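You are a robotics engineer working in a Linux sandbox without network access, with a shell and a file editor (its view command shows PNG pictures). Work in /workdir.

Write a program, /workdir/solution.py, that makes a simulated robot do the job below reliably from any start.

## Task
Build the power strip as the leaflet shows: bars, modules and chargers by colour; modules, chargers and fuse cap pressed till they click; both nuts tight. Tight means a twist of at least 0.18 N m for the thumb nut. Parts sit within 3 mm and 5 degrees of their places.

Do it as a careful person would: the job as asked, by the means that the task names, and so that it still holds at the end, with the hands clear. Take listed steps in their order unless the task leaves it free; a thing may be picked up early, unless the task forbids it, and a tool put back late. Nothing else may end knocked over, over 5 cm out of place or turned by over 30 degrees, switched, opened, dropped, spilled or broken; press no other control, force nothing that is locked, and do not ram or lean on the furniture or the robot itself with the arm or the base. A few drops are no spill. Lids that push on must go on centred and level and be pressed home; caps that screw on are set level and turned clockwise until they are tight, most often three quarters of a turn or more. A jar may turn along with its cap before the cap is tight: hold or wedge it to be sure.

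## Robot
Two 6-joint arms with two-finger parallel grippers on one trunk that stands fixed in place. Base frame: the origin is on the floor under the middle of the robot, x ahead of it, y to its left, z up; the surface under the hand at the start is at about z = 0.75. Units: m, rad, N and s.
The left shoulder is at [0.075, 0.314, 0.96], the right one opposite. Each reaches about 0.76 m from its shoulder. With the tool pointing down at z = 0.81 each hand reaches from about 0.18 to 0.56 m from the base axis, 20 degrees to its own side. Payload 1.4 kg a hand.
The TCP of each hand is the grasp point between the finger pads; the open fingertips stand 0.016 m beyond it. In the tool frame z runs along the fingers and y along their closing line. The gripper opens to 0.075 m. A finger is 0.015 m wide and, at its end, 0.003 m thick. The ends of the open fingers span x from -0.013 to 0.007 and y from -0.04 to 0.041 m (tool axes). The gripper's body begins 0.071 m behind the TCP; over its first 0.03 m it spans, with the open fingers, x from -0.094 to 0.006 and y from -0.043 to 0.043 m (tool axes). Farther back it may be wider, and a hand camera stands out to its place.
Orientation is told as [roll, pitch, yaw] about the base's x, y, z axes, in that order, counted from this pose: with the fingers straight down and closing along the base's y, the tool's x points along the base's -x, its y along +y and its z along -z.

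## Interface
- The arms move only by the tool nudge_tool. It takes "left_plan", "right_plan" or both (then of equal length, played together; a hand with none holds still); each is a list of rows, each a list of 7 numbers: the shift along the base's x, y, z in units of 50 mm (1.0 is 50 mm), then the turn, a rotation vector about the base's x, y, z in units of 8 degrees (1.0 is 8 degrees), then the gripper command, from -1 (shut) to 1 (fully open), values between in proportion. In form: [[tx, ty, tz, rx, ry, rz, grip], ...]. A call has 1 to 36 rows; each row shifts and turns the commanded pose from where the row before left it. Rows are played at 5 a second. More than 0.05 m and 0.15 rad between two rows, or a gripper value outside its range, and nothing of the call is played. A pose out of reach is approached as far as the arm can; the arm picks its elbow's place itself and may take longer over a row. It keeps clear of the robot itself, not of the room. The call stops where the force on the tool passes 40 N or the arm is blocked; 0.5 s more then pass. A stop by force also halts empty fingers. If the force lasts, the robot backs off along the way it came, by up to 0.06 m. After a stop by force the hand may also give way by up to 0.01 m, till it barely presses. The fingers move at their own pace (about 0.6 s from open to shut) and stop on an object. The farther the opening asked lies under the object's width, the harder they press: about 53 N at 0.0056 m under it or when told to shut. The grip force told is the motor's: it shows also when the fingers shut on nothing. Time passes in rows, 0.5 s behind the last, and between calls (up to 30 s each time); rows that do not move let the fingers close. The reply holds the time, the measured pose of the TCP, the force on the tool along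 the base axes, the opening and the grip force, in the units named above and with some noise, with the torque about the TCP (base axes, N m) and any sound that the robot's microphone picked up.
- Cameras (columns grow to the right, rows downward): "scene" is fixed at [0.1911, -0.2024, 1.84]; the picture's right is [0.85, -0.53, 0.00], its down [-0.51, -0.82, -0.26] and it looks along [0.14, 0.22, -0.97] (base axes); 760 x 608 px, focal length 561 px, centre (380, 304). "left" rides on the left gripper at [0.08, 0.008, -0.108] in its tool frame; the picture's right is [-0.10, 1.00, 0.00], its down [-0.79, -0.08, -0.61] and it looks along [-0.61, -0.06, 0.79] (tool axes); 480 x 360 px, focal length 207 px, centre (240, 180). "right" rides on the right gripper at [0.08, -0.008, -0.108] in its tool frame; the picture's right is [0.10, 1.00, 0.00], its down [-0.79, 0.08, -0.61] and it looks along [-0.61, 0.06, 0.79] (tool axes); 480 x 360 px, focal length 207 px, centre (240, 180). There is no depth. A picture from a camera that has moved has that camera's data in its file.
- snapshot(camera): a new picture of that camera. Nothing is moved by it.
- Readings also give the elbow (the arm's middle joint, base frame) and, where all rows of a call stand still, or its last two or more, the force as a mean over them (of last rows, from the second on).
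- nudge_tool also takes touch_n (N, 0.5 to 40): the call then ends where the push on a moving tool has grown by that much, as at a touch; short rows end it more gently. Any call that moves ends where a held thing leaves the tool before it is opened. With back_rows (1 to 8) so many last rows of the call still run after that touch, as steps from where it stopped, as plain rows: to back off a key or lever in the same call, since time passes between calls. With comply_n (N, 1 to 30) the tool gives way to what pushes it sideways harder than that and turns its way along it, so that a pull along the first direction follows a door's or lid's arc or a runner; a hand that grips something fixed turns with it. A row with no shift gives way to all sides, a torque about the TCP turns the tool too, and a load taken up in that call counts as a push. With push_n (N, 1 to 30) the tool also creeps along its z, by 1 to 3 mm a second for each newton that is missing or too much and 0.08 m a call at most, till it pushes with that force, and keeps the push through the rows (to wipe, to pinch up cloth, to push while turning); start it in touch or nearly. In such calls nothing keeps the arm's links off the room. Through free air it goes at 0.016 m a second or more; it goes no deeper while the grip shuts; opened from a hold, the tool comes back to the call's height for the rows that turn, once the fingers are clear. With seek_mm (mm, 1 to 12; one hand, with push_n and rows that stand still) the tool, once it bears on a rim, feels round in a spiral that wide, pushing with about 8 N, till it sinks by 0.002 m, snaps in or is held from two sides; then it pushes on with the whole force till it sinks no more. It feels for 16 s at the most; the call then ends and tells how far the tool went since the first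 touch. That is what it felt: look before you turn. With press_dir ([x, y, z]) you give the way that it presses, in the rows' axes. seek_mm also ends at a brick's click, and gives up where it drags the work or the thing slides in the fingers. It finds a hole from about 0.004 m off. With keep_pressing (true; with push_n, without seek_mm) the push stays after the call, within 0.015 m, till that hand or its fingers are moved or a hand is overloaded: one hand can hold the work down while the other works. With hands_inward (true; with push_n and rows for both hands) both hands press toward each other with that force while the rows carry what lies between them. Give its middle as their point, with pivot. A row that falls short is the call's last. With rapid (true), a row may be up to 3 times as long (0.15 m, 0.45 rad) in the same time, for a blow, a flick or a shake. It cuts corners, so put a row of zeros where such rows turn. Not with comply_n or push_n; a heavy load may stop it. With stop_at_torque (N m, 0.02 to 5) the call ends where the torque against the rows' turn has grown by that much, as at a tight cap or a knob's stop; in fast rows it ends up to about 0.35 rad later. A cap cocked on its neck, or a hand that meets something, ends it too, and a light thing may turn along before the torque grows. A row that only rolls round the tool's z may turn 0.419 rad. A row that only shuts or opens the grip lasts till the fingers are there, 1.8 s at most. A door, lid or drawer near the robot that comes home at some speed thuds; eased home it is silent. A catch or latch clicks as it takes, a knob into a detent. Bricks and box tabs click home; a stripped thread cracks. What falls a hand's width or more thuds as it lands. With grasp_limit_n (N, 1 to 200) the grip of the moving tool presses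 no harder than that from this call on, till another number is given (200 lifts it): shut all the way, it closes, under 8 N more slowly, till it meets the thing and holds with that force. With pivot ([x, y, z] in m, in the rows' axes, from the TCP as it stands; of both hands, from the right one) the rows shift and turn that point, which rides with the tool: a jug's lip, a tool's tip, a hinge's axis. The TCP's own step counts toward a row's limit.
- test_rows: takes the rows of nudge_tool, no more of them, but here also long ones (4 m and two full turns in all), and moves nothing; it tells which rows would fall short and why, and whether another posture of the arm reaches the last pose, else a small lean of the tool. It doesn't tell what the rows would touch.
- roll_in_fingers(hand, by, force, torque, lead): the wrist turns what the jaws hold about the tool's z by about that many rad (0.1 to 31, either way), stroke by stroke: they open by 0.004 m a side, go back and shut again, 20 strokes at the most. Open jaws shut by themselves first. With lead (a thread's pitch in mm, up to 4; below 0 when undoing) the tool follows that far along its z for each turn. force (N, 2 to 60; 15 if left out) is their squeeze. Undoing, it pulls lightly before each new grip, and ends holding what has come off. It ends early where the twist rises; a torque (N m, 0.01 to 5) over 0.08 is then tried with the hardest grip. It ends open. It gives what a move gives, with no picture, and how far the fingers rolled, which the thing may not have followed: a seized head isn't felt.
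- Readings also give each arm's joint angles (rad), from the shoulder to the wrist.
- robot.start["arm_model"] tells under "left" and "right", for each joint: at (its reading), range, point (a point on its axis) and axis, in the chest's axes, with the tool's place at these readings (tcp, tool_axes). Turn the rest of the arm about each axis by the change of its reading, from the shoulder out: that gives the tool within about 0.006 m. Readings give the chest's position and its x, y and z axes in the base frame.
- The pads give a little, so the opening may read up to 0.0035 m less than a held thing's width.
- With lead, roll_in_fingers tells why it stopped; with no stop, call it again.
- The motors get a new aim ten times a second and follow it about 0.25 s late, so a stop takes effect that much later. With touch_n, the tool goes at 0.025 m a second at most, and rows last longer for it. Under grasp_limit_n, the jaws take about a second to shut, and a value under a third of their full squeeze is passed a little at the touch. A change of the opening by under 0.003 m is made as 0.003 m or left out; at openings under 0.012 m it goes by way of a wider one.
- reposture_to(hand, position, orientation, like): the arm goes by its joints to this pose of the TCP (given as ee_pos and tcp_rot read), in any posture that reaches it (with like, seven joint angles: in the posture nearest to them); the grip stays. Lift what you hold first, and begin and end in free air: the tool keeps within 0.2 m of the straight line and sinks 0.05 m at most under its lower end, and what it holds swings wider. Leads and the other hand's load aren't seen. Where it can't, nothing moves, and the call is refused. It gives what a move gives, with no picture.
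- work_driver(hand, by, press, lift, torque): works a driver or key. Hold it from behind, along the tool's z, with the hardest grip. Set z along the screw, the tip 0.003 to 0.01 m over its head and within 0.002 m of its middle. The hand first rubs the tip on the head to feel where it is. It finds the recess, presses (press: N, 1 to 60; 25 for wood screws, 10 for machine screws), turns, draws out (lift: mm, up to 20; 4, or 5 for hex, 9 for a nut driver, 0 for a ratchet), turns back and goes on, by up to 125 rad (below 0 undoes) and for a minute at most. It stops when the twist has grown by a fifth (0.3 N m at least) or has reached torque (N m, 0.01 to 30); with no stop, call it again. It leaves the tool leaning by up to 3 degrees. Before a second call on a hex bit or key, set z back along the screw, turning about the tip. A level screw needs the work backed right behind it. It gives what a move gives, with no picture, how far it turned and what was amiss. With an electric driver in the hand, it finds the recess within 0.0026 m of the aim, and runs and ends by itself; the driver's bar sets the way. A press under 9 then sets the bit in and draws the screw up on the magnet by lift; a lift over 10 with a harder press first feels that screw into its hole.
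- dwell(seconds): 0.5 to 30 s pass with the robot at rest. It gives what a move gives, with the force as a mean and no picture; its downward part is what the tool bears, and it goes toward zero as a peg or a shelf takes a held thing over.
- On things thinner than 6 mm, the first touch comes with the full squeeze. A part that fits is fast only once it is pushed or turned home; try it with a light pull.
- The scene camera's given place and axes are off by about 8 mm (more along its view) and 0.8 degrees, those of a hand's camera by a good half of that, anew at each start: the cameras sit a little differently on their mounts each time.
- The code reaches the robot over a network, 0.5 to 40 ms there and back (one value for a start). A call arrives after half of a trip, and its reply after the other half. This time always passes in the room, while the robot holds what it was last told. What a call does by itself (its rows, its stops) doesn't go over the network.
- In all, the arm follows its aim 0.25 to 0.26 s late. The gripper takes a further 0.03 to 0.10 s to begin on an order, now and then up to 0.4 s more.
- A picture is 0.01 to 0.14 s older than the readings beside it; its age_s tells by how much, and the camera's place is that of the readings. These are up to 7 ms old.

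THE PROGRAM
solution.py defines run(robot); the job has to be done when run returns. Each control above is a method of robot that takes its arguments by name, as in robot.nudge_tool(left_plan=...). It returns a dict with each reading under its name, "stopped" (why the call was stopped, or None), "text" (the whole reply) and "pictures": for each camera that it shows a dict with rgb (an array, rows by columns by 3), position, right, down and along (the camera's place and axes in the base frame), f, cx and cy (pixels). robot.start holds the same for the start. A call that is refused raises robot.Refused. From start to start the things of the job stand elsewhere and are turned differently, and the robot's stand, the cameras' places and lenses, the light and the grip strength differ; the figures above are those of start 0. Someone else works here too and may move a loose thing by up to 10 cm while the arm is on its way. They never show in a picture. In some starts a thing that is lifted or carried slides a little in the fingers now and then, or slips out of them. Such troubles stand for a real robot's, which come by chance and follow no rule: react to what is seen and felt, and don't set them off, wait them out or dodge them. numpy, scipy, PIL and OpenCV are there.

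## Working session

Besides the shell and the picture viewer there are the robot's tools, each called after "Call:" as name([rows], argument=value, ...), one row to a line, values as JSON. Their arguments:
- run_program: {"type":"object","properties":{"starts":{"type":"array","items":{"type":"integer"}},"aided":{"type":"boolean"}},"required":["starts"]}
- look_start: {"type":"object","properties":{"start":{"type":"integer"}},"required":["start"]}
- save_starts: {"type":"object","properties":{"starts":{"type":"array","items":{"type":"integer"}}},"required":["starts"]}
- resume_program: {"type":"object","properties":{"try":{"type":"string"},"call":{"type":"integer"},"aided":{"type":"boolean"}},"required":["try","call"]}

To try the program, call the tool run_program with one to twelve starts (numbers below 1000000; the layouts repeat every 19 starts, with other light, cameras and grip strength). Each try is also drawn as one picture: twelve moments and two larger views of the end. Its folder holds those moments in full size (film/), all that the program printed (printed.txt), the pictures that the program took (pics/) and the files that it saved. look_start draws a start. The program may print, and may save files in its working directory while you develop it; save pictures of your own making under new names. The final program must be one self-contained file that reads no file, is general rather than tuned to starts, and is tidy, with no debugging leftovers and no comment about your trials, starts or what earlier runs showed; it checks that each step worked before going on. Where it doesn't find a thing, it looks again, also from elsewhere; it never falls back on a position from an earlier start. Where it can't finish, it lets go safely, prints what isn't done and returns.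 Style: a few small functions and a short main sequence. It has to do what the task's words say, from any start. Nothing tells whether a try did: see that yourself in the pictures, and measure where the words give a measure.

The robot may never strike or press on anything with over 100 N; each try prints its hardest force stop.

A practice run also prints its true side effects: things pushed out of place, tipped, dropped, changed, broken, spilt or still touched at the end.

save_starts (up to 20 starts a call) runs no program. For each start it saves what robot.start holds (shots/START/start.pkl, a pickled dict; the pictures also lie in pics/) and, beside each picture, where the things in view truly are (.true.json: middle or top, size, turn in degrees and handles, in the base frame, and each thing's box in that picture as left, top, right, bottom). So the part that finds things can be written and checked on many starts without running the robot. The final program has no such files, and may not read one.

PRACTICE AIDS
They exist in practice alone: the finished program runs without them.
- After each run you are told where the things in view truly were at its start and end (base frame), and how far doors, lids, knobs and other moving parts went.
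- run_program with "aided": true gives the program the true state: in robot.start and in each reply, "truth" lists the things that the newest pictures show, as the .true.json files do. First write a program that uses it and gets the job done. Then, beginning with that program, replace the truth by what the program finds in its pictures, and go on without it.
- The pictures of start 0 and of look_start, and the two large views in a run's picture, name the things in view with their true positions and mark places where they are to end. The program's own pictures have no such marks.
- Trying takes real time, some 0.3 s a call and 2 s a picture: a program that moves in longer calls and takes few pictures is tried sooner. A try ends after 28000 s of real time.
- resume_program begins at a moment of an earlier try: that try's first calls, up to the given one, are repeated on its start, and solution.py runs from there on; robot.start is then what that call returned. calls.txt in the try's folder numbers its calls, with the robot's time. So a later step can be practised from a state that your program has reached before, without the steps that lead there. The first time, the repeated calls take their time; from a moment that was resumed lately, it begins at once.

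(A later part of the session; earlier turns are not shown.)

```bash
cd /workdir && cat src/i_plan.py src/j_survey.py src/y_job.py src/z_main.py src/z_final.py src/dbg.py
```

```text
# ---------------------------------------------------------------- planning

def box_points(low, high, spacing):
    points = np.stack(np.meshgrid(*[np.linspace(a, b, int((b - a) / spacing) + 2) for a, b in zip(low, high)]), -1)
    return points[((points == low) | (points == high)).any(-1)] * MM


def finger_points():
    rows = [[z] + [np.interp(z, FINGER_LEVELS[:, 0], column) for column in FINGER_LEVELS.T[1:]] for z in np.arange(16, -66, -4.5)]
    return np.array([(x, side * y, z) for z, far, close, *faces in rows for y in faces for side in ENDS
                     for x in np.linspace(far, close, int((close - far) / 6) + 2)]) * MM


# The robot's chest, with as much of the space under it as a hand rises when it lifts a part.
CHEST_LOW, CHEST_HIGH = np.array([(-0.163, -0.45, 0.78), (0.163, 0.45, 0.88)])
FINGER_POINTS = finger_points()
BULK_POINTS = np.vstack([box_points((-94, -52, -101), (6, 52, -69), 13), box_points((-80, -36, -210), (-8, 36, -101), 25),
                         apply(shifted(80, 0, -108) @ turned(Y, -37.6), box_points((-22, -31, -30), (7, 31, 2), 13))])


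def fingers_at(opening):
    return FINGER_POINTS + np.sign(FINGER_POINTS) * Y * opening / 2


class Relief:
    """The heights of all known things over the table, in cells of a millimetre."""

    def __init__(self, world, without=()):
        heights = np.full((900, 1500), TABLE, np.float32)
        solids = [apply(part.where(), solid) for part in world.parts if part not in without for solid in part.shape.solids]
        for solid in sorted(solids, key=lambda solid: solid[:, 2].max()):
            cv2.fillConvexPoly(heights, cv2.convexHull(self.cells(solid)[:, ::-1].copy()), solid[:, 2].max())
        self.heights = {0: heights}

    def cells(self, points):
        return np.clip((points[..., :2] - GRID[0, 0]) / MM + 0.5, 0, [899, 1499]).astype(np.int32)

    def room(self, poses, points, margin):
        """How high the points stay, at each pose, over whatever lies within the margin (mm) of them."""
        if margin not in self.heights:
            self.heights[margin] = cv2.dilate(self.heights[0], cv2.getStructuringElement(cv2.MORPH_ELLIPSE, (2 * margin + 1,) * 2))
        if len(poses) > 500:
            return np.concatenate([self.room(half, points, margin) for half in np.array_split(poses, 2)])
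        places = apply_each(poses, points)
        cells = self.cells(places)
        return (places[..., 2] - self.heights[margin][cells[..., 0], cells[..., 1]]).min(1)


# How each kind is gripped: the closing line as a turn of the part's y, the width, the middle of the pads and a cost.
HOLDS = {
    "bar": [(np.eye(4), 3, (0, 0, z), cost) for z, cost in ((3, 0), (5, 1), (7, 2.5))]
    + [(turned(X, -90), 18, (0, y, 0), y - 7) for y in (7.5, 8.5, 9.5)],
    "deck": [(np.eye(4), 56, (0, 0, z), cost) for z, cost in ((2, 0), (5, 1))]
    + [(turned(Z, 90), 5, (0, y, z), 2 * z - 22 + abs(y) / 20) for y in (-10, 0, 10) for z in (14, 15.5)],
    "plate": [(np.eye(4), 58, (0, 0, z), cost) for z, cost in ((2, 0), (5, 1))] + [(turned(Z, 90), 8.7, (0, 0, 4), 3)],
    "module": [(turned(Z, yaw), 40, (0, 0, z), cost) for yaw in (0, 90) for z, cost in ((22, 0), (25, 1))],
    "block": [(turned(Z, yaw), width, (0, 0, z), cost) for yaw, width in ((0, 56), (90, 34)) for z, cost in ((13, 0), (16, 0.5))],
    "nut": [(turned(Z, 22.5 * k), (28.6, 26.4)[k % 2], (0, 0, z), cost + (3, 0)[k % 2]) for k in range(8) for z, cost in ((12, 0), (15, 0.5))],
    "fuse": [(turned(Z, yaw), 6.3, (0, 0, 29), 0) for yaw in range(0, 180, 20)] + [(np.eye(4), 6.3, (-x, 0, 31), x) for x in (6, 7, 8)],
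    "cap": [(turned(Z, yaw), 20.3, (0, 0, z), cost) for yaw in range(0, 180, 15) for z, cost in ((16, 0), (21, 1))],
    "charger": [(turned(Z, yaw), width, (x, 0, z), abs(z - 28) / 8 + abs(x) / 4) for yaw, width in ((0, 33), (90, 22))
                for z in (10, 19, 28, 37) for x in ((0,) if yaw else (-8, -4, 0, 4, 8))]
    + [(turned(X, 90), 44, (x, 0, 22), 4) for x in (-13, 13)]}
PAD = shifted(0, 0, 8)
# How much wider than a part the fingers may open, each with the room (mm) that they then need.
GAPES = ((14 * MM, 4), (9 * MM, 2), (5 * MM, 1))


class Grasps:
    """All ways to hold a part: the tool's pose in its frame, the width between the fingers, and a cost.

    A bar taken with the hand leaning sideways tips to lie flat between the pads, so it is then held otherwise than taken."""

    def __init__(self, part, alongs=None):
        alongs = alongs or {"bar": range(-80, 81, 40), "plate": (-50, 0, 50)}.get(part.kind, (0,))
        rolls = {"bar": range(-10, 11) if part.tipped() else range(-42, 43, 3), "deck": range(-9, 10, 3), "plate": (-6, 0, 6)}.get(part.kind, (0,))
        pitches = range(-42, 43, 6) if part.long else range(-175, 181, 5) if part.kind == "charger" or part.tipped() else range(-42, 61, 3)
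        shorts = (0, 5) if part.kind in ("nut", "cap") else (0,)
        hands, rows = np.array([turned(Y, -pitch) @ DOWN @ inv(PAD) for pitch in pitches]), []
        for (line, width, middle, cost), along, flip, roll, short in product(HOLDS[part.kind], alongs, (0, 180), rolls, shorts):
            pads = shifted(along) @ shifted(*middle) @ line @ turned(Z, flip) @ shifted(-short)
            pinch = shifted(z=(1 - middle[2]) / 2 * (width == 3))
            taken = pads @ pinch @ turned(X, roll) @ inv(pinch) @ hands
            cost += abs(along) * (1 + cost) / 25 + 1.5 * short + abs(roll) * (3 if width == 18 else 0.5)
            rows += zip(taken, pads @ hands if width == 3 else taken, repeat(width * MM), repeat(cost))
        self.taken, self.held, self.widths, self.costs = map(np.array, zip(*rows))


def raised(poses, height):
    poses = np.array(poses)
    poses[..., 2, 3] += height
    return poses


def reach_costs(arm, hands, lift=0.045):
    """The cost of working at each of these tool poses; infinite beyond the arm's reach."""
    q, above = arm.joints_for(hands), arm.joints_for(raised(hands, lift))
    room = np.minimum(joint_room(q), joint_room(above))
    lean, stretch = np.arccos(np.clip(-hands[..., 2, 2], -1, 1)), np.maximum(45 * DEG - q[..., 2], 0)
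    cost = (lean / (30 * DEG)) ** 2 + 2 * np.maximum(1 - room / (20 * DEG), 0) ** 2 + 0.1 * q[..., 5] ** 2 + (stretch / (6 * DEG)) ** 2
    return np.where((room > 2 * DEG) & (lean < 62 * DEG) & (q[..., 0] * arm.side > -1.15) & (q[..., 1] > 0), cost, np.inf)


def crowd_costs(relief, hands, widths):
    """The cost of the open hand's nearness to other things; infinite where it would touch them."""
    costs = np.interp(relief.room(hands, BULK_POINTS, 7), [0, 5 * MM], [15, 0], np.inf)
    for width in np.unique(widths):
        chosen = np.flatnonzero((widths == width) & np.isfinite(costs))
        costs[chosen] += np.select([relief.room(hands[chosen], fingers_at(width + gape), margin) > 0.7 * MM for gape, margin in GAPES],
                                   [0, 0.5, 2], np.inf)
        for index in chosen[hands[chosen, 0, 3] < 0.35]:
            places = apply(hands[index], np.vstack([fingers_at(width + 0.014), BULK_POINTS]))
            room = np.maximum(CHEST_LOW - places, places - CHEST_HIGH).max(1).min()
            costs[index] += np.interp(room, [2 * MM, 12 * MM, 25 * MM], [40, 6, 0], np.inf)
    return costs


def cheapest_way(world, part, grasps, goals, stops):
    """The cheapest chain of carries from where a part lies to a goal, by way of the stops.

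    Gives its first carry: the arm, the grasp, and the number of the goal or stop at which it ends."""
    places, relief = np.array([part.where(), *goals, *stops]), Relief(world, [part])
    holds = [grasps.taken] + [grasps.held] * (len(places) - 1)
    needs = [(0.015, 1)] + [(0.045, 2)] * len(goals) + [(0.03, 1)] * len(stops)
    costs = np.array([[weight * reach_costs(arm, place @ hold, lift) + (np.inf if arm.held else grasps.costs / 2) for arm in world.arms]
                      for place, hold, (lift, weight) in zip(places, holds, needs)], np.float32)
    costs[0] += 5 * sum(size((places[0] @ grasps.taken - failed)[:, :3, :3]).max(1) < 0.25 for failed in part.failed)
    checked = set()
    while True:
        reached, carries = np.r_[0, np.full(len(places) - 1, np.inf)], {0: []}
        for _ in range(3):
            taken = reached[:, None, None] + costs
            total = (taken.min(0) + costs).reshape(len(places), -1) + 3
            for end in np.flatnonzero(total.min(1) < reached):
                arm, grasp = divmod(total[end].argmin(), len(grasps.held))
                start = taken[:, arm, grasp].argmin()
                reached[end], carries[end] = total[end].min(), carries[start] + [(arm, grasp, end)]
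        goal = 1 + reached[1:1 + len(goals)].argmin()
        if goal not in carries:
            raise Trouble("no hand can bring it to its place")
        fresh = {0, *[end for _, _, end in carries[goal]]} - checked
        if not fresh:
            arm, grasp, end = carries[goal][0]
            note("way", part.name, reached[goal], [(int(a), int(g), int(e)) for a, g, e in carries[goal]], len(goals), len(checked))  #D
            return world.arms[arm], (grasps.taken[grasp], grasps.held[grasp], grasps.widths[grasp]), end - 1
        for index in fresh:
            open_ = np.flatnonzero(np.isfinite(costs[index]).any(0))
            costs[index][:, open_] += crowd_costs(relief, places[index] @ holds[index][open_], grasps.widths[open_])
        checked |= fresh


def route(world, arm, T):
    """Readings along the lowest way to a tool pose that passes clear over everything, and in front of the robot's chest."""
    relief, goal = Relief(world, [arm.held]), arm.joints_for(T)
    load = [apply(arm.held.local, arm.held.shape.points[::5])] if arm.held else []
    points = np.vstack([fingers_at(max(arm.width, arm.opening))[::3], BULK_POINTS, *load])
    count = int(np.abs((goal - arm.q) * [2, 2, 2, 1.3, 1.3, 1]).max() / (0.08 if arm.held else 0.12)) + 1
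    level = np.array([arm.where(q) for q in np.linspace(arm.q, goal, count + 1)])
    places = apply_each(level, points)
    level[:, 0, 3] += ((CHEST_HIGH[0] + 0.025 - places[..., 0]) * (np.abs(places) < CHEST_HIGH + 0.02).all(2)).max(1)
    needed = np.maximum((0.035 if arm.held and arm.held.long else 0.018) - relief.room(level, points, 18), 0)
    lifts = np.minimum(np.maximum.accumulate(needed), np.maximum.accumulate(needed[::-1])[::-1])
    poses = np.array([arm.where(), level[0], *raised(level, lifts), level[-1], arm.where(goal)])
    joints = arm.joints_for(poses[1:][np.abs(np.diff(poses, axis=0)).max((1, 2)) > 2 * MM][:-1])
    joints[:, 3:] = np.clip(joints, JOINT_LOW + 0.02, JOINT_HIGH - 0.02)[:, 3:]
    note("route", arm.name, count, lifts.max(), relief.room(np.array([arm.where(q) for q in [*joints, goal]]), points, 4).min())  #D
    return [*joints, goal]


# ---------------------------------------------------------------- looking around

# Where the left hand looks from (x, y, z, yaw, pitch); the right hand mirrors it.
LOOKOUTS = [(0.29, 0.46, 0.93, 0, -6), (0.43, 0.46, 0.93, 10, 6), (0.55, 0.42, 0.93, 10, 20), (0.53, 0.22, 0.93, 0, 14),
            (0.41, 0.29, 0.93, 0, 0), (0.29, 0.26, 0.93, 0, -6), (0.32, 0.08, 0.94, 0, -4), (0.46, 0.08, 0.94, -10, 10)]
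PARKED = (0.26, 0.48, 0.95, 20, 0)
KIT = ["deck", "face plate", "red module", "blue module", "green module", "black module", "grey module",
       "end block", "end block", "brown bar", "green bar", "blue bar", "fuse cap", "leaflet", "thumb nut", "thumb nut",
       "white module", "red charger", "blue charger", "charger holder", "fuse holder", "fuse", "white charger"]
RANDOM = np.random.default_rng(0)


def lookout(arm, x, y, z, yaw, pitch):
    return hand_pose([x, arm.side * y, z], arm.side * yaw, pitch)


def other_lookouts():
    return LOOKOUTS + RANDOM.uniform(-1, 1, (len(LOOKOUTS), 5)) * (0.02, 0.03, 0.02, 20, 0) - (0, 0, 0.01, 0, 0)


def find_chassis(rig, arm, views):
    """Finds the chassis in one arm's views, which also measures that arm's errors."""
    world, chassis = rig.world, rig.chassis
    for view in views[::-1]:
        before = world.saved()
        for _, T in likely_poses(world, [view], chassis.shape, *usual_rests(chassis))[:1]:
            if chassis not in world.parts:
                world.put(chassis, None, T, doubt((50, 50, 0.1), (0.02, 0.02, 20)))
            world.hint(arm, chassis, T, doubt(7, 4))
            if (world.see(arm, view, chassis) or 0) > 0.55 and agreement(world, [v for v in views if v is not view], chassis, 9) > 0.6:
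                return True
        world.restore(before)
    return False


def survey(rig, arm, places):
    """Looks over one half of the table, and measures the hand camera's place and the arm's errors on the way."""
    views = []
    for place, opening in zip(places, [OPEN, 0.055, 0.035, 0.015] * 2):
        arm.opening = opening
        rig.swing(arm, lookout(arm, *place), rest=2)
        views.append((rig.view(arm), arm.width))
    arm.mount, views = fit_mount(views, arm.mount)[0], [view for view, _ in views]
    with rig.world.looking_back():
        if not find_chassis(rig, arm, views):
            raise Trouble("the chassis was not found")
    (x, y), share = rig.chassis.where()[:2, 3], 1
    for ahead, aside, *rest in ((-0.03, 0.10, 0.88, -80, 10), (-0.05, 0.02, 0.90, -130, 5), (-0.03, 0.12, 0.88, 45, 5)):
        T = lookout(arm, min(x + ahead, 0.47), max(y * arm.side + aside, 0.06), *rest)
        if joint_room(arm.joints_for(T)) > 0:
            rig.swing(arm, T, rest=2)
            views.append(rig.view(arm))
            share = rig.world.see(arm, views[-1], rig.chassis) or share
    if share < 0.5:
        raise Trouble("the chassis is not where it was")
    rig.swing(arm, lookout(arm, *PARKED))
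    return views


def holder_guesses(world):
    """Where the chargers' holder may be, to judge by those that stand in it."""
    standing = [part.where() for part in world.parts if part.kind == "charger" and part.where()[2, 2] > 0.9]
    return [pose([*T[:2, 3], TABLE]) @ turned(Z, heading(T[:3, 0])) @ shifted(x) for T in standing for x in (-58, 0, 58)]


def identify(rig, views, part, region=True):
    """Finds a part of the kit in the views."""
    world, region = rig.world, beside(rig.chassis) & region
    with world.looking_back():
        if part.name == "leaflet":
            return find_leaflet(world, views, part)
        if part.name == "charger holder" and settle_on(world, views, part, zip(holder_guesses(world), repeat(lying_doubt(part, 4, 15)))):
            return True
        if part.name == "fuse" and len(part.failed) % 2 == 0:
            holder = rig.kit[KIT.index("fuse holder")]
            if holder in world.parts and not part.failed or identify(rig, views, holder, region):
                world.put(part, holder, shifted(z=3), doubt(0.3, 1))
            return part in world.parts
        world.forget(part)
        guesses = guesses_in(world, views, part, usual_rests(part), region, lying_doubt(part, 6, 10))
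        if part.failed:
            guesses += guesses_in(world, views, part, fallen_rests(part), region, lying_doubt(part, 6, 10, 6))
        return settle_on(world, views, part, guesses)


def take_stock(rig):
    """Measures both arms and finds the parts of the kit."""
    places = other_lookouts() if rig.kit else LOOKOUTS
    rig.world.restore(rig.blank)
    rig.kit = [rig.world.add(name) for name in KIT]
    for arm in rig.arms:
        rig.swing(arm, lookout(arm, *PARKED))
    views = [view for arm in rig.arms for view in survey(rig, arm, places)]
    for part in rig.kit * 2:
        if part not in rig.world.parts:
            identify(rig, views, part)
    rig.spots = [part.where()[:2, 3] for part in rig.world.parts if part.kind in ("module", "block")]


# ---------------------------------------------------------------- the job

ATTEMPTS = 6


def leaflet_steps(rig):
    """Each part with its places, in the leaflet's order; parts of one kind go from left to right."""
    leftward, steps = np.sign(rig.chassis.where()[1, 0]), []
    for kind in FITS:
        parts = sorted([part for part in rig.kit if part.kind == kind], key=lambda part: -part.where()[1, 3] * (kind != "bar"))
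        ends = (leftward, -leftward) if kind in ("block", "nut") else repeat(0)
        steps += sorted(zip(parts, map(seats, parts, ends)), key=lambda step: -leftward * step[1][0][0, 3])
    return steps


def install(rig, part, places):
    """Does what is still to be done for one part: find it, fetch it, fit it and, if it is a nut, tighten it."""
    try:
        if part not in rig.world.parts:
            find_again(rig, part)
        if not (part.fitted and size(offset(rig, part, part.seat)[:2]) < 5 * MM):
            if part.parent not in rig.arms:
                part.seat = fetch(rig, part, places)
            fit(rig, part.parent, part, part.seat)
        if part.kind == "nut":
            tighten(rig, part)
    except Trouble:
        part.failed.append(part.taken)
        raise


def attempt(rig, name, step, *details):
    """Tries a step till it has worked, and tells whether it did."""
    for _ in range(ATTEMPTS):
        try:
            free_hands(rig)
            step(rig, *details)
            return True
        except Trouble as trouble:
            print(f"{name}: {trouble}")
            note("TROUBLE", name, trouble); keep("trouble", rig)  #D
    return False


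def withdraw(rig):
    free_hands(rig, for_good=True)
    for arm in sorted(rig.arms, key=lambda arm: -arm.where()[2, 3]):
        park(rig, arm)


def run(robot):
    robot = Spy(robot)
    try:
        if _STATE: rig, = revive(robot, _STATE)
        else:
            rig = Rig(robot); assert attempt(rig, 'survey', take_stock); rig.steps = leaflet_steps(rig); keep('stock', rig); note('MISSING', [p.name for p in rig.kit if p not in rig.world.parts])
        while rig.steps:
            part, places = rig.steps[0]
            note('===== install', part.name)
            if not attempt(rig, part.name, install, part, places): break
            rig.steps.pop(0); keep(part.name, rig)
        attempt(rig, 'hands', withdraw)
        print('left', len(rig.steps), rig.steps[:1] and rig.steps[0][0].name)
    except Exception as e:
        import traceback; note(traceback.format_exc()); print('EXC', repr(e)[:200])
def run(robot):
    rig = Rig(robot)
    if attempt(rig, "survey", take_stock):
        steps = leaflet_steps(rig)
        while steps and attempt(rig, steps[0][0].name, install, *steps[0]):
            steps.pop(0)
        print("Not done: " + ", ".join(part.name for part, _ in steps) if steps else "The power strip is built.")
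    else:
        print("Not done: the whole power strip.")
    if not attempt(rig, "hands", withdraw):
        print("Not done: the hands are not clear.")
import pickle, copy
_LOG = []
_TW = []
_SHOTS = []
np.set_printoptions(precision=1, suppress=True, linewidth=200)
def note(*a):
    if not _LOG: _LOG.append(open('log.txt', 'w'))
    a = [(x / doubt(1, 1)) if isinstance(x, np.ndarray) and x.shape == (6,) else round(float(x), 4) if isinstance(x, (float, np.floating)) else x for x in a]
    print(*a, file=_LOG[0], flush=True)
_CALLS = [0]
_TRUTH = {}
class Spy:
    def __init__(s, r): s.r = r; s.start = r.start; s.Refused = r.Refused
    def __getattr__(s, n):
        def f(**k):
            _CALLS[0] += 1
            r = getattr(s.r, n)(**k)
            if 'truth' in r: _TRUTH['t'] = r['truth']
            return r
        return f
def played(arm, rows, options, reply):
    extra = [l for l in reply['text'].split('\n') if not l.startswith(('left_', 'right_', 'chest', 'clock', 'left joints', 'right joints'))]
    note('#%d' % _CALLS[0], reply['clock'], arm.name[0], len(rows), options or '', 'at', arm.where()[:3, 3] * 1e3, 'lag', gap(arm.aim, arm.reading)[:3] * 1e3, 'F', arm.force, 'w', arm.width * 1e3, *(['felt', gap(arm.felt_aim(), arm.aim)] if size(gap(arm.felt_aim(), arm.aim)[:3]) > 0.009 else []), *extra)
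def shot(rig, arm, picture):
    w = rig.world
    _SHOTS.append(dict(call=_CALLS[0], arm=arm.name, pic={**picture, 'rgb': cv2.imencode('.png', picture['rgb'])[1]}, truth=_TRUTH.get('t'), cov=w.cov.astype(np.float64),
        arms=[{k: copy.copy(v) if k != 'held' else (w.parts.index(v) if v else None) for k, v in a.__dict__.items()} for a in w.arms],
        parts=[dict(name=p.name, local=p.local.copy(), slot=p.slot, parent=None if p.parent is None else (w.arms + w.parts).index(p.parent)) for p in w.parts]))
    note('#%d' % _CALLS[0], 'shot', len(_SHOTS) - 1, arm.name)
    with open('shots.pkl', 'ab') as f: pickle.dump(_SHOTS[-1], f)
    _SHOTS[-1] = None


import io, base64
class _P(pickle.Pickler):
    def persistent_id(s, o):
        if isinstance(o, type) and globals().get(o.__name__) is o and o.__module__ == World.__module__: return ('g', o.__name__)
        if o is SHADED_BAR: return ('g', 'SHADED_BAR')
        if isinstance(o, Shape): return ('s', [k for k, v in SHAPES.items() if v is o][0])
        if isinstance(o, Spy): return ('r', 0)
def keep(name, *state):
    with open('state_%d_%s.pkl' % (_CALLS[0], name.replace(' ', '_')), 'wb') as f: _P(f).dump((_CALLS[0], state))
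    import resource; note('KEEP', _CALLS[0], name, 'RSS', resource.getrusage(resource.RUSAGE_SELF).ru_maxrss // 1024, 'cpu', round(time.process_time()))
def revive(robot, data):
    class U(pickle.Unpickler):
        def persistent_load(s, p): return globals()[p[1]] if p[0] == 'g' else SHAPES[p[1]] if p[0] == 's' else robot
    _CALLS[0], state = U(io.BytesIO(data)).load()
    return state
_NM = {'strip chassis': 'chassis', 'module deck': 'deck', 'fuse module': 'black module', 'lamp module': 'grey module', 'usb module': 'green module', 'cartridge fuse': 'fuse'}
def _nm(n): return _NM.get(n, n.replace(' bus', '').replace(' socket', '').replace(' test', ''))
def told(part):
    c = apply(part.where(), (part.shape.low + part.shape.high) / 2)
    m = sorted([t for t in _TRUTH.get('t') or [] if _nm(t['name']) == part.name], key=lambda t: size(c - t['centre']))
    note('  TRUE', part.name, 'est', c * 1e3, round(heading(part.where()[:3, 0]), 1), 'true', {k: v for k, v in m[0].items() if k not in ('name', 'box')} if m else None)
```

```bash
cd /workdir && cat src/k_skills.py
```

```text
# ---------------------------------------------------------------- picking up and setting down

def backed(hand, height):
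    """A tool pose drawn up along the fingers' faces."""
    return moved(hand, unit(Z - hand[2, 1] * hand[:3, 1]) * height)


def park(rig, arm):
    if not arm.held and size(gap(arm.where(), lookout(arm, *PARKED))[:3]) > 0.04:
        rig.follow(arm, route(rig.world, arm, lookout(arm, *PARKED)))


def travel(rig, arm, T):
    park(rig, rig.other(arm))
    rig.follow(arm, route(rig.world, arm, T), rest=2)


def distance(part, point):
    inside = apply(inv(part.where()), point)
    return size(inside - np.clip(inside, part.shape.low, part.shape.high))


def slips(part, eye=None):
    """How a part may have moved since it was last seen: it slides down and swings between the fingers, or is nudged on the table.

    Left out is what this eye could not tell: a hand sees its own bar edge on, the other one sees small parts
    from too far, and a shaded bar shows no ends."""
    if not isinstance(part.parent, Arm):
        return [] if part.parent else [np.diag(doubt((4, 4, 0), (0, 0, 1.5 if part.long else 6)) ** 2)]
    slide = np.r_[part.parent.where()[2, :3] * [4 * MM, 0, 4 * MM], 0, 0, 0]
    swing = carried(PAD, part.local)[:, 4] * 6 * DEG
    if eye and (part.kind == "bar" if eye is part.parent else not part.long):
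        return []
    if part.shape is SHADED_BAR:
        return [np.diag(doubt(0.2, 0.2) ** 2) + np.outer(swing, swing) / 4]
    return [np.diag(doubt((2 if part.long else 0.8, 0.3, 1.5), 0.5) ** 2) + np.outer(slide, slide) + np.outer(swing, swing)]


def look(rig, arm, *wanted):
    """Measures the wanted things and those near a hand in a new picture. Gives those that are where they should be."""
    view, world = rig.view(arm), rig.world
    near = [p for p in world.parts if p.kind != "leaflet" and (p in wanted or distance(p, arm.where()[:3, 3]) < 0.08)]
    for part in near:
        if part.shape is SHADED_BAR and part.parent is rig.other(arm):
            world.loosen(part, slips(part)[0] / 16)
    seen = [p for p in sorted(near, key=lambda p: p is not arm.held) if (world.see(arm, view, p, slips(p, arm)) or 0) >= p.proof]
    return seen + [part.parent for part in seen]


def sunk(world, part):
    """A part's pose, lowered onto whatever lies under it."""
    return raised(part.where(), -max(Relief(world, [part]).room(part.where()[None], part.shape.points, 0)[0], 0))


def find_again(rig, part):
    """Looks for a part around where it was last, then from ever more places."""
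    last, views = sunk(rig.world, part), []
    posts = [(arm, lookout(arm, *place)) for arm in rig.arms for place in other_lookouts()]
    posts.sort(key=lambda post: size(post[1][:3, 3] - last[:3, 3]))
    part.shape, part.inspected = SHAPES[part.name], False
    for group, reach in ((posts[:4], 0.14), (posts[4:8], 0.3), (posts[8:], 2.0)):
        for arm, T in sorted(group, key=lambda post: post[0].side):
            travel(rig, arm, T)
            views.append(rig.view(arm))
        if identify(rig, views, part, size(GRID - last[:2, 3]) < reach):
            return
    with rig.world.looking_back():
        if not settle_on(rig.world, views, part, [(last, doubt(mm, mm)) for mm in (2, 5, 10)], part.proof):
            raise Trouble("it was not found")


def inspect(rig, arm, part):
    """Makes sure, from near by, that a part does not lie in a way that only looks alike."""
    part.inspected, before = True, part.where()
    guesses = [(T, lying_doubt(part, 4, 4)) for T in lookalikes(part, before)]
    if len(guesses) > 1 and not part.long:
        views, known = [rig.view(arm)], rig.world.saved()
        if not settle_on(rig.world, views, part, guesses) or size(gap(part.where(), before)[3:]) < 1:
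            return rig.world.restore(known)
        raise Trouble("it lies another way round")


def gape(world, part, hand, width):
    """How far the fingers can open around a part."""
    relief = Relief(world, [part])
    fitting = [extra for extra, margin in GAPES if relief.room(hand[None], fingers_at(width + extra), margin)[0] > 0]
    return min(width + max(fitting, default=GAPES[-1][0] + MM), OPEN)


def let_go(rig, arm, part):
    arm.held = None
    rig.grip(arm, gape(rig.world, part, arm.where(), arm.width + MM))
    rig.line(arm, backed(arm.where(), 0.045))


def approach(rig, arm, part, grasp, width):
    """Brings the open fingers around a part, looking at it on the way."""
    tips = apply(part.where() @ grasp, fingers_at(width + 0.025))[:, 2].min()
    clear = apply(part.where(), part.shape.corners)[:, 2].max() - tips + 6 * MM
    arm.opening = min(width + 0.025, OPEN)
    travel(rig, arm, backed(part.where() @ grasp, clear + 0.02))
    if not part.inspected:
        inspect(rig, arm, part)
    for _ in range(2):
        if part not in look(rig, arm, part):
            rig.world.forget(part)
            raise Trouble("it is not where it was")
        arm.opening = gape(rig.world, part, part.where() @ grasp, width)
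        rig.reach(arm, backed(part.where() @ grasp, clear), 1.5 * MM)
    rig.reach(arm, part.where() @ grasp, 1.2 * MM)
    if clear < 11 * MM:
        rig.line(arm, part.where() @ grasp, press=5, learn=0)
        rig.grip(arm, width + 2 * MM)
        rig.follow(arm, [arm.q], press=6, learn=0)


def holds(arm):
    return arm.held and arm.width > max(arm.held_width - 5 * MM, 0.8 * MM)


def lift(rig, arm):
    """Draws the held part up, ever harder if it sticks."""
    top = raised(arm.where(), 0.03)
    for pull in (0, 3, 6, 10, 15, 21):
        rig.line(arm, top, 0.006, press=-pull, learn=0)
        if arm.where()[2, 3] > top[2, 3] - 0.014:
            break
    else:
        raise Trouble("it is stuck")
    if pull:
        rig.follow(arm, [arm.q], learn=0)


def pick(rig, arm, part, taken, held, width):
    world, giver, tips = rig.world, part.parent, not np.allclose(taken, held)
    part.taken = part.where() @ taken
    approach(rig, arm, part, taken, width)
    look(rig, arm); told(part)  #D
    part.home = part.home if giver in rig.arms else part.where()
    for squeeze in (6,) if tips else (15,) if width == 18 * MM else (15, 200) if part.long else (200,):
        rig.grip(arm, 0, squeeze)
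    if not max(width - 4 * MM, MM) < arm.width < width + 4 * MM:
        raise Trouble("the fingers did not close on it")
    world.attach(part, arm, doubt((0.5, 4, 0.5), (40 if tips else 3, 1, 5)))
    world.expect(part, inv(held), doubt((50, 0.5, 50), (1, 50, 1)))
    arm.held, arm.held_width = part, width
    if giver in rig.arms:
        let_go(rig, giver, part)
    else:
        lift(rig, arm)
    if tips:
        rig.grip(arm, 0)
    if part not in look(rig, arm, part) and not (part.long and holds(arm)):
        raise Trouble("it is not held as it should be")
    told(part); note("in hand", gap(part.local, inv(held)), arm.width)  #D


def free_stops(rig, part):
    """Poses at which a part can be left for a while: where it lies or other parts lay; for the plate, farther out on its stand."""
    fallen = part.parent is None and part.tipped()
    if part.kind == "plate" and part.parent is None and part.where()[0, 3] < CHEST_HIGH[0] + 0.07:
        return [moved(part.where(), X * out) for out in (0.02, 0.026, 0.032)]
    if part.long or part.kind == "fuse" and not fallen:
        return []
    rest = lying(part.shape, pose(axes=part.where()[:3, :3])) if fallen else usual_rests(part)[-1]
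    spots = rig.spots + [part.where()[:2, 3]] * (part.parent is None)
    stops = np.array([pose([*spot, 0]) @ turned(Z, yaw) @ rest for spot in spots for yaw in range(0, 360, 15)])
    return list(stops[Relief(rig.world, [part]).room(stops, part.shape.points[::3], 4) > -MM])


def set_down(rig, arm, T):
    part = arm.held
    travel(rig, arm, raised(T, 0.02) @ inv(part.local))
    look(rig, arm)
    rig.reach(arm, raised(T, 5 * MM) @ inv(part.local), 1.5 * MM)
    rig.line(arm, T @ inv(part.local), 0.004, press=1.5, learn=0)
    part.shape = SHAPES[part.name]
    rig.world.put(part, None, T, lying_doubt(part, 3, 4))
    let_go(rig, arm, part)


def offer(rig, part):
    """Lifts a bar that lies flat by its edges and holds it up tilted, so that the other hand can take it by its faces."""
    T = part.where()
    side = 1 if T[1, 3] > 0 else -1
    lying_ahead = turned(Z, 90 * np.sign(T[1, 0]) - heading(T[:3, 0])) @ pose(axes=T[:3, :3])
    meeting = pose([0.35, -0.06 * side, 0.87]) @ turned(Z, -50 * side) @ turned(Y, -45) @ lying_ahead
    arm, grasp, _ = cheapest_way(rig.world, part, Grasps(part, [45 * side * np.sign(T[1, 0])]), [meeting], [])
    pick(rig, arm, part, *grasp)
    travel(rig, arm, meeting @ inv(part.local))
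    return Grasps(part, [-10 * side * np.sign(T[1, 0])])


def put_away(rig, arm):
    """Sets the held part down where it came from or on a free spot, or else right where it is."""
    part = arm.held
    stops = np.array([part.home, *free_stops(rig, part)])
    hands = stops @ inv(part.local)
    costs = reach_costs(arm, hands, 0.02) + crowd_costs(Relief(rig.world, [part]), hands, np.full(len(hands), arm.width))
    set_down(rig, arm, stops[costs.argmin()] if np.isfinite(costs.min()) else sunk(rig.world, part))


def free_hands(rig, for_good=False):
    """Empties the hands after trouble. On its way to its seat, a part that cannot be left on the table is kept for another try."""
    for arm in rig.arms:
        part = arm.held
        if holds(arm):
            part.shape = SHAPES[part.name]
            rig.world.attach(part, arm, slips(part)[0])
            look(rig, arm, part)
            if for_good or part.seat is None or free_stops(rig, part):
                put_away(rig, arm)
        elif part or arm.opening == 0:
            if part:
                rig.world.attach(part, None, doubt(1, 1))
                rig.world.forget(part)
            let_go(rig, arm, part)


# ---------------------------------------------------------------- putting in place

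# For each kind: its height in place, how far above that it meets a rim, and is past it (mm), and the pushes that seat it (N).
CLICK = [14, 22, 29, 34, 34]
TIGHT = 0.36
FITS = {"bar": (17, 20, 4, [5]), "deck": (28, 41, 31, [4]), "module": (33.1, 4, 2, CLICK), "block": (33, 36, 28, [4]),
        "plate": (53, 16, 3, [6]), "nut": (61.4, 7.6, 2.5, [2]), "fuse": (49, 16, 14.5, [14, 22, 30, 30]), "cap": (61, 12, 2.8, CLICK),
        "charger": (61.4, 16, 12.5, CLICK)}


def seats(part, end=0):
    """The poses on the chassis at which a part is in its place."""
    colour = "black" if part.kind in ("fuse", "cap") else part.name.split()[0]
    x, y = (0, BARS[colour]) if part.kind == "bar" else (BAYS.get(colour, end * STUD), 0)
    yaws = range(0, 360, {"deck": 360, "nut": 15, "fuse": 15, "cap": 15}.get(part.kind, 180))
    rolls = (0, 180) if part.kind == "bar" else (0,)
    return [shifted(x, y, FITS[part.kind][0]) @ turned(Z, yaw) @ turned(X, roll) for yaw in yaws for roll in rolls]


def offset(rig, part, seat):
    return gap(inv(rig.chassis.where()) @ part.where(), seat)


def holding_at(rig, part, seat, step):
    """The tool pose that holds a part this step away from its seat."""
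    return rig.chassis.where() @ moved(seat, np.array(step)) @ inv(part.local)


def post_watcher(rig, arm, part, seat):
    """Brings the free hand's camera to where it sees a part go into its seat from the side."""
    place, worker = (rig.chassis.where() @ seat)[:3, 3], apply(holding_at(rig, part, seat, Z * 0), BULK_POINTS)
    y = arm.side * max(place[1] * arm.side + (0.22 if part.long else 0.17), (worker[:, 1] * arm.side).max() + 0.125, -0.02)
    arm.opening = 0.02
    posts = np.array([hand_pose([place[0] + 0.03 - pitch * 2 * MM, y, 0.89], -10 * arm.side, pitch) for pitch in (5, 15, 25, 35)])
    travel(rig, arm, posts[reach_costs(arm, posts).argmin()])
    return arm


def watch_strip(rig, eyes, part):
    """Measures a part over the strip, and makes sure that the strip is where it was, or finds where it has been moved."""
    before = rig.world.saved()
    for spread in (0, 10, 30, 60):
        rig.world.loosen(rig.chassis, doubt((spread, spread, 0), (0, 0, spread / 10)))
        if all(rig.chassis in look(rig, eye, part, rig.chassis) for eye in eyes[::-1]):
            return
        rig.world.restore(before)
    if not any(rig.chassis in look(rig, eye, rig.chassis) for eye in eyes):
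        raise Trouble("the chassis is not where it was")


def height_over(rig, part, seat):
    """How far a part's higher end is over its seat."""
    step = offset(rig, part, seat)
    return step[2] + abs(step[4]) * 0.135 * part.long


def press_home(rig, arm, eyes, seat, pushes):
    """Pushes the held part down ever harder. Tells whether it snapped in or, if it is not meant to, got all the way down."""
    rig.line(arm, holding_at(rig, arm.held, seat, Z * 0), 0.005, press=1, learn=0)
    note("  off", offset(rig, arm.held, seat))  #D
    for push in pushes:
        if rig.follow(arm, [arm.q], rest=3, press=push, learn=0) or "snap" in rig.heard:
            break
    for ease in (3, 0.5)[push < 10:]:
        rig.follow(arm, [arm.q], press=ease, learn=0)
    rig.world.loosen(rig.chassis, doubt((1, 1, 0), (0, 0, 0.3)))
    for eye in eyes * (pushes is not CLICK):
        look(rig, eye, arm.held, rig.chassis)
    note("PRESSED", "snap" in rig.heard, push, offset(rig, arm.held, seat))  #D
    return "snap" in rig.heard if pushes is CLICK else height_over(rig, arm.held, seat) < 4 * MM


def shake(rig, arm, start):
    """Rubs a part that is caught on the studs to and fro, in ever new directions, while it presses lightly."""
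    angles = start + np.arange(7) * 154 * DEG
    rig.follow(arm, [arm.q + arm.strain(4 * np.r_[np.cos(a), np.sin(a), 0, 0, 0, 0]) for a in angles] + [arm.q], press=2, learn=0)
    rig.world.loosen(rig.chassis, doubt((1, 1, 0), (0, 0, 0.3)))


def search_step(rig, part, misses):
    """Where to try after so many misses: along a spiral that is as wide as the part's place is uncertain."""
    slopes = rig.world.relative(part, rig.chassis)[1][:2]
    stride = np.linalg.cholesky(slopes @ rig.world.cov @ slopes.T / 6 + np.eye(2) * (0.35 * MM) ** 2)
    return stride @ [np.cos(2.4 * misses), np.sin(2.4 * misses)] * np.sqrt(max(misses - 1, 0))


def work_in(rig, arm, eyes, seat):
    """Lowers the held part into its seat; where it lands on a rim, it is lifted and tried at a new spot."""
    part, misses, stalls, presses = arm.held, 0, 0, 0
    _, rim, depth, pushes = FITS[part.kind]
    hosts = [p for p in rig.kit if p.kind == "module" and p.fitted and abs(p.seat[0, 3] - seat[0, 3]) < part.shape.high[0]]
    seat = moved(seat, sum([offset(rig, host, host.seat)[:3] / len(hosts) for host in hosts], Z * 0) * [1, 1, 0])
    while misses < 14 and presses < 5:
        for eye in eyes:
            look(rig, eye, part, rig.chassis, *hosts)
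        height = height_over(rig, part, seat)
        inside = height < (depth + 0.2 * misses) * MM or "snap" in rig.heard
        if inside and press_home(rig, arm, eyes, seat, pushes):
            return
        blocked = bool(inside or stalls > 1 or stalls and arm.force[2] > 1.8)
        misses, presses = misses + blocked, presses + inside
        if blocked and part.kind == "bar" and height > 15 * MM:
            seat = moved(seat, X * 1.5 * MM * np.sign(offset(rig, part, seat)[4]))
        rise = 5 * MM if blocked else -max((4 + 3 * stalls) * MM, 0.6 * (height - rim * MM))
        aside = search_step(rig, part, misses)
        if blocked and part.kind == "plate" and height < 13 * MM and misses % 4:
            shake(rig, arm, misses)
        else:
            rig.follow(arm, arm.joints_for([holding_at(rig, part, seat, [*aside, height + rise * share]) for share in (0.5, 1)]),
                       learn=0.5 if height + rise > (rim + 2) * MM else np.array([0.4, 0.4, 0, 0, 0, 0.4]) * (not stalls))
        stalls = 0 if blocked or height_over(rig, part, seat) < height - MM else stalls + 1
        note("  off", round(height * 1e3, 1), offset(rig, part, seat), aside * 1e3, blocked, arm.force)  #D
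    raise Trouble("it does not go in")


def sits(rig, eyes, part, seat):
    """Tells whether a part that has been let go shows in its seat."""
    if part.kind == "fuse":
        rig.world.put(part, rig.chassis, seat, doubt(1, 2))
    seen = any([part in look(rig, eye, part) for eye in eyes])
    step = np.abs(offset(rig, part, seat))
    note("PLACED", part.name, seen, offset(rig, part, seat)); told(part); told(rig.chassis)  #D
    return seen and step[2] < 4 * MM and step[1] + step[5] * 0.135 * part.long < 3 * MM


def fit(rig, arm, part, seat):
    """Puts the held part into its seat, lets go, and checks that it has stayed there."""
    travel(rig, arm, holding_at(rig, part, seat, Z * (FITS[part.kind][1] + 25) * MM))
    eyes, rig.heard = [arm, post_watcher(rig, rig.other(arm), part, seat)], ""
    keep("over " + part.name, rig)  #D
    watch_strip(rig, eyes, part)
    if part.kind == "bar":
        part.shape, part.measured_in = SHADED_BAR, None
    work_in(rig, arm, eyes, seat)
    part.fitted = FITS[part.kind][3] is CLICK
    rig.world.attach(part, rig.chassis, doubt(1.5, 2))
    let_go(rig, arm, part)
    if not (sits(rig, eyes, part, seat) or part.fitted):
        raise Trouble("it does not sit in its place")
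    rig.world.expect(part, seat, doubt((1, 1, 1), (0.3, 0.3, 30)) if part.kind in ("nut", "fuse", "cap") else doubt((1, 0.8, 0.3), (0.3, 0.3, 1)))
    part.fitted = True


def twist_home(rig, arm):
    """Twists ever harder; tells whether what is held withstands the twist of a tight nut."""
    for twist in np.arange(0.5, 1.5, 0.1):
        rig.follow(arm, [arm.q], rest=2, press=2, twist=twist, learn=0)
        if arm.torque[2] > TIGHT:
            return True
    return False


def tighten(rig, nut):
    """Screws a nut down by quarter turns till it is tight."""
    stroke = np.array([turned(Z, -angle) for angle in np.arange(0, 106, 7.5)])
    grasps = np.array([shifted(z=8) @ turned(Z, yaw) @ turned(Y, -pitch) @ DOWN @ inv(PAD)
                       for yaw in np.arange(22.5, 360, 45) for pitch in range(-10, 41, 5)])
    costs = np.array([reach_costs(arm, nut.where() @ stroke[:, None] @ grasps, 0.01).clip(0, 99).mean(0) for arm in rig.arms])
    arm, grasp = rig.arms[costs.min(1).argmin()], grasps[costs.min(0).argmin()]
    approach(rig, arm, nut, grasp, 26.4 * MM)
    joints, opening = arm.joints_for(nut.where() @ stroke[:13] @ grasp), arm.opening
    rig.world.put(nut, rig.chassis, raised(nut.seat, -4 * MM), doubt((0.5, 0.5, 2), (0.3, 0.3, 15)))
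    for _ in range(50):
        rig.grip(arm, 0)
        nut.strokes += 1
        if rig.follow(arm, joints[1:], press=2, learn=0, stop_at_torque=0.15) and twist_home(rig, arm):
            rig.follow(arm, [arm.q], learn=0)
            note("TIGHT", _, arm.torque[2])  #D
            if nut.strokes < 12:
                raise Trouble("it jams on its thread")
            return let_go(rig, arm, nut)
        rig.grip(arm, opening)
        rig.follow(arm, joints[size(joints - arm.q).argmin()::-1], learn=0.3)
    nut.fitted = False
    raise Trouble("it does not get tight")


def fetch(rig, part, places):
    """Takes a part up so that it can be brought to one of its places, if need be by way of spots from where it can be taken better."""
    part.seat, part.fitted = None, False
    for _ in range(4):
        grasps = offer(rig, part) if part.kind == "bar" and part.tipped() else Grasps(part)
        stops = free_stops(rig, part)
        arm, grasp, index = cheapest_way(rig.world, part, grasps, [rig.chassis.where() @ seat for seat in places], stops)
        pick(rig, arm, part, *grasp)
        if index < len(places):
            return places[index]
        set_down(rig, arm, stops[index - len(places)])
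    raise Trouble("it cannot be taken the right way round")
```

```bash
cd /workdir; cat ed.py; cat st; cat sm; ls runs | tail -30
```

```text
def sub(f,a,b,n=1):
    f='/workdir/src/'+[x for x in __import__('os').listdir('/workdir/src') if x.startswith(f)][0]
    s=open(f).read(); assert a in s,(f,a); open(f,'w').write(s.replace(a,b) if n==0 else s.replace(a,b,n))
def between(f,a,z,b):
    f='/workdir/src/'+[x for x in __import__('os').listdir('/workdir/src') if x.startswith(f)][0]
    s=open(f).read(); i=s.index(a); j=s.index(z,i) if z else len(s); open(f,'w').write(s[:i]+b+s[j:])
#!/bin/bash
# st RUN 'start regex' nlines [exclude] [width]
sed -n "/$2/,\$p" /workdir/runs/$1*/log.txt | grep -v -E "${4:-^see|shot|miss|route|KEEP}" | head -${3:-40} | sed -E "s/'size': \[[^]]*\], //; s/, 'foot_top_z': \[[^]]*\]//; s/'centre': //; s/ +/ /g; s/\[ /[/g; s/'grasp_limit_n'/G/; s/; the commanded pose is now the measured one//" | cut -c1-${5:-200}
#!/usr/bin/env python3
# summary of runs: sm RUN
import sys,glob,re
for d in sorted(glob.glob('/workdir/runs/%s*'%sys.argv[1]),key=lambda d:int(d.split('start')[1])):
    s=int(d.split('start')[1]); out=''; n=0; b=0
    try: L=open(d+'/log.txt').read().split('\n')
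    except: print(d,'no log'); continue
    for l in L:
        if l.startswith('====='): w=l.split(); out+=' '+('T' if w[1]=='tighten' else (w[2][:3] if len(w)>3 else '')+w[-1][:2].upper()); b=0
        elif l.startswith('  off') and 'True' in l: b+=1
        elif l.startswith('PRESSED'): w=l.split(); out+=(':h%d'%b if b else '')+(':s'+w[2] if w[1]=='True' else ':NOSNAP' if int(w[2])>33 else ''); b=0
        elif l.startswith('PLACED'):
            v=[float(x) for x in l[l.index('[')+1:l.index(']')].split()]
            if 'False' in l: out+=':unseen'
            elif max(map(abs,v[:3]))>2.5 or max(map(abs,v[3:]))>4: out+=':'+re.sub(' +',' ',l[l.index('['):])
        elif l.startswith('TIGHT'): out+=':'+'/'.join(l.split()[1:])
        elif l.startswith('TROUBLE'): out+=' <<'+l[8:]+'>>'; b=0
        elif l.startswith('MISSING') and '[]' not in l: out+=l
        elif l.startswith('#'):
            n=l.split()[0]
            if 'heard' in l and 'snap' not in l: out+=' {%s %s}'%(n,l[l.index('heard'):][:40])
            if 'stopped' in l and 'torque grew' not in l: out+=' {%s %s}'%(n,l[l.index('stopped'):][15:90])
        elif 'Error' in l: out+=' '+l
    print('== %d L%d %s:'%(s,s%19,n)+out)
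032_start60
032_start62
032_start64
032_start68
032_start74
032_start75
033_start75
034_start77
034_start79
034_start81
034_start83
034_start85
034_start86
034_start87
034_start90
034_start92
034_start93
035_start7
036_start100
036_start102
036_start104
036_start105
036_start106
036_start107
036_start113
036_start96
036_start98
036_start99
037_start104
037_start99
```

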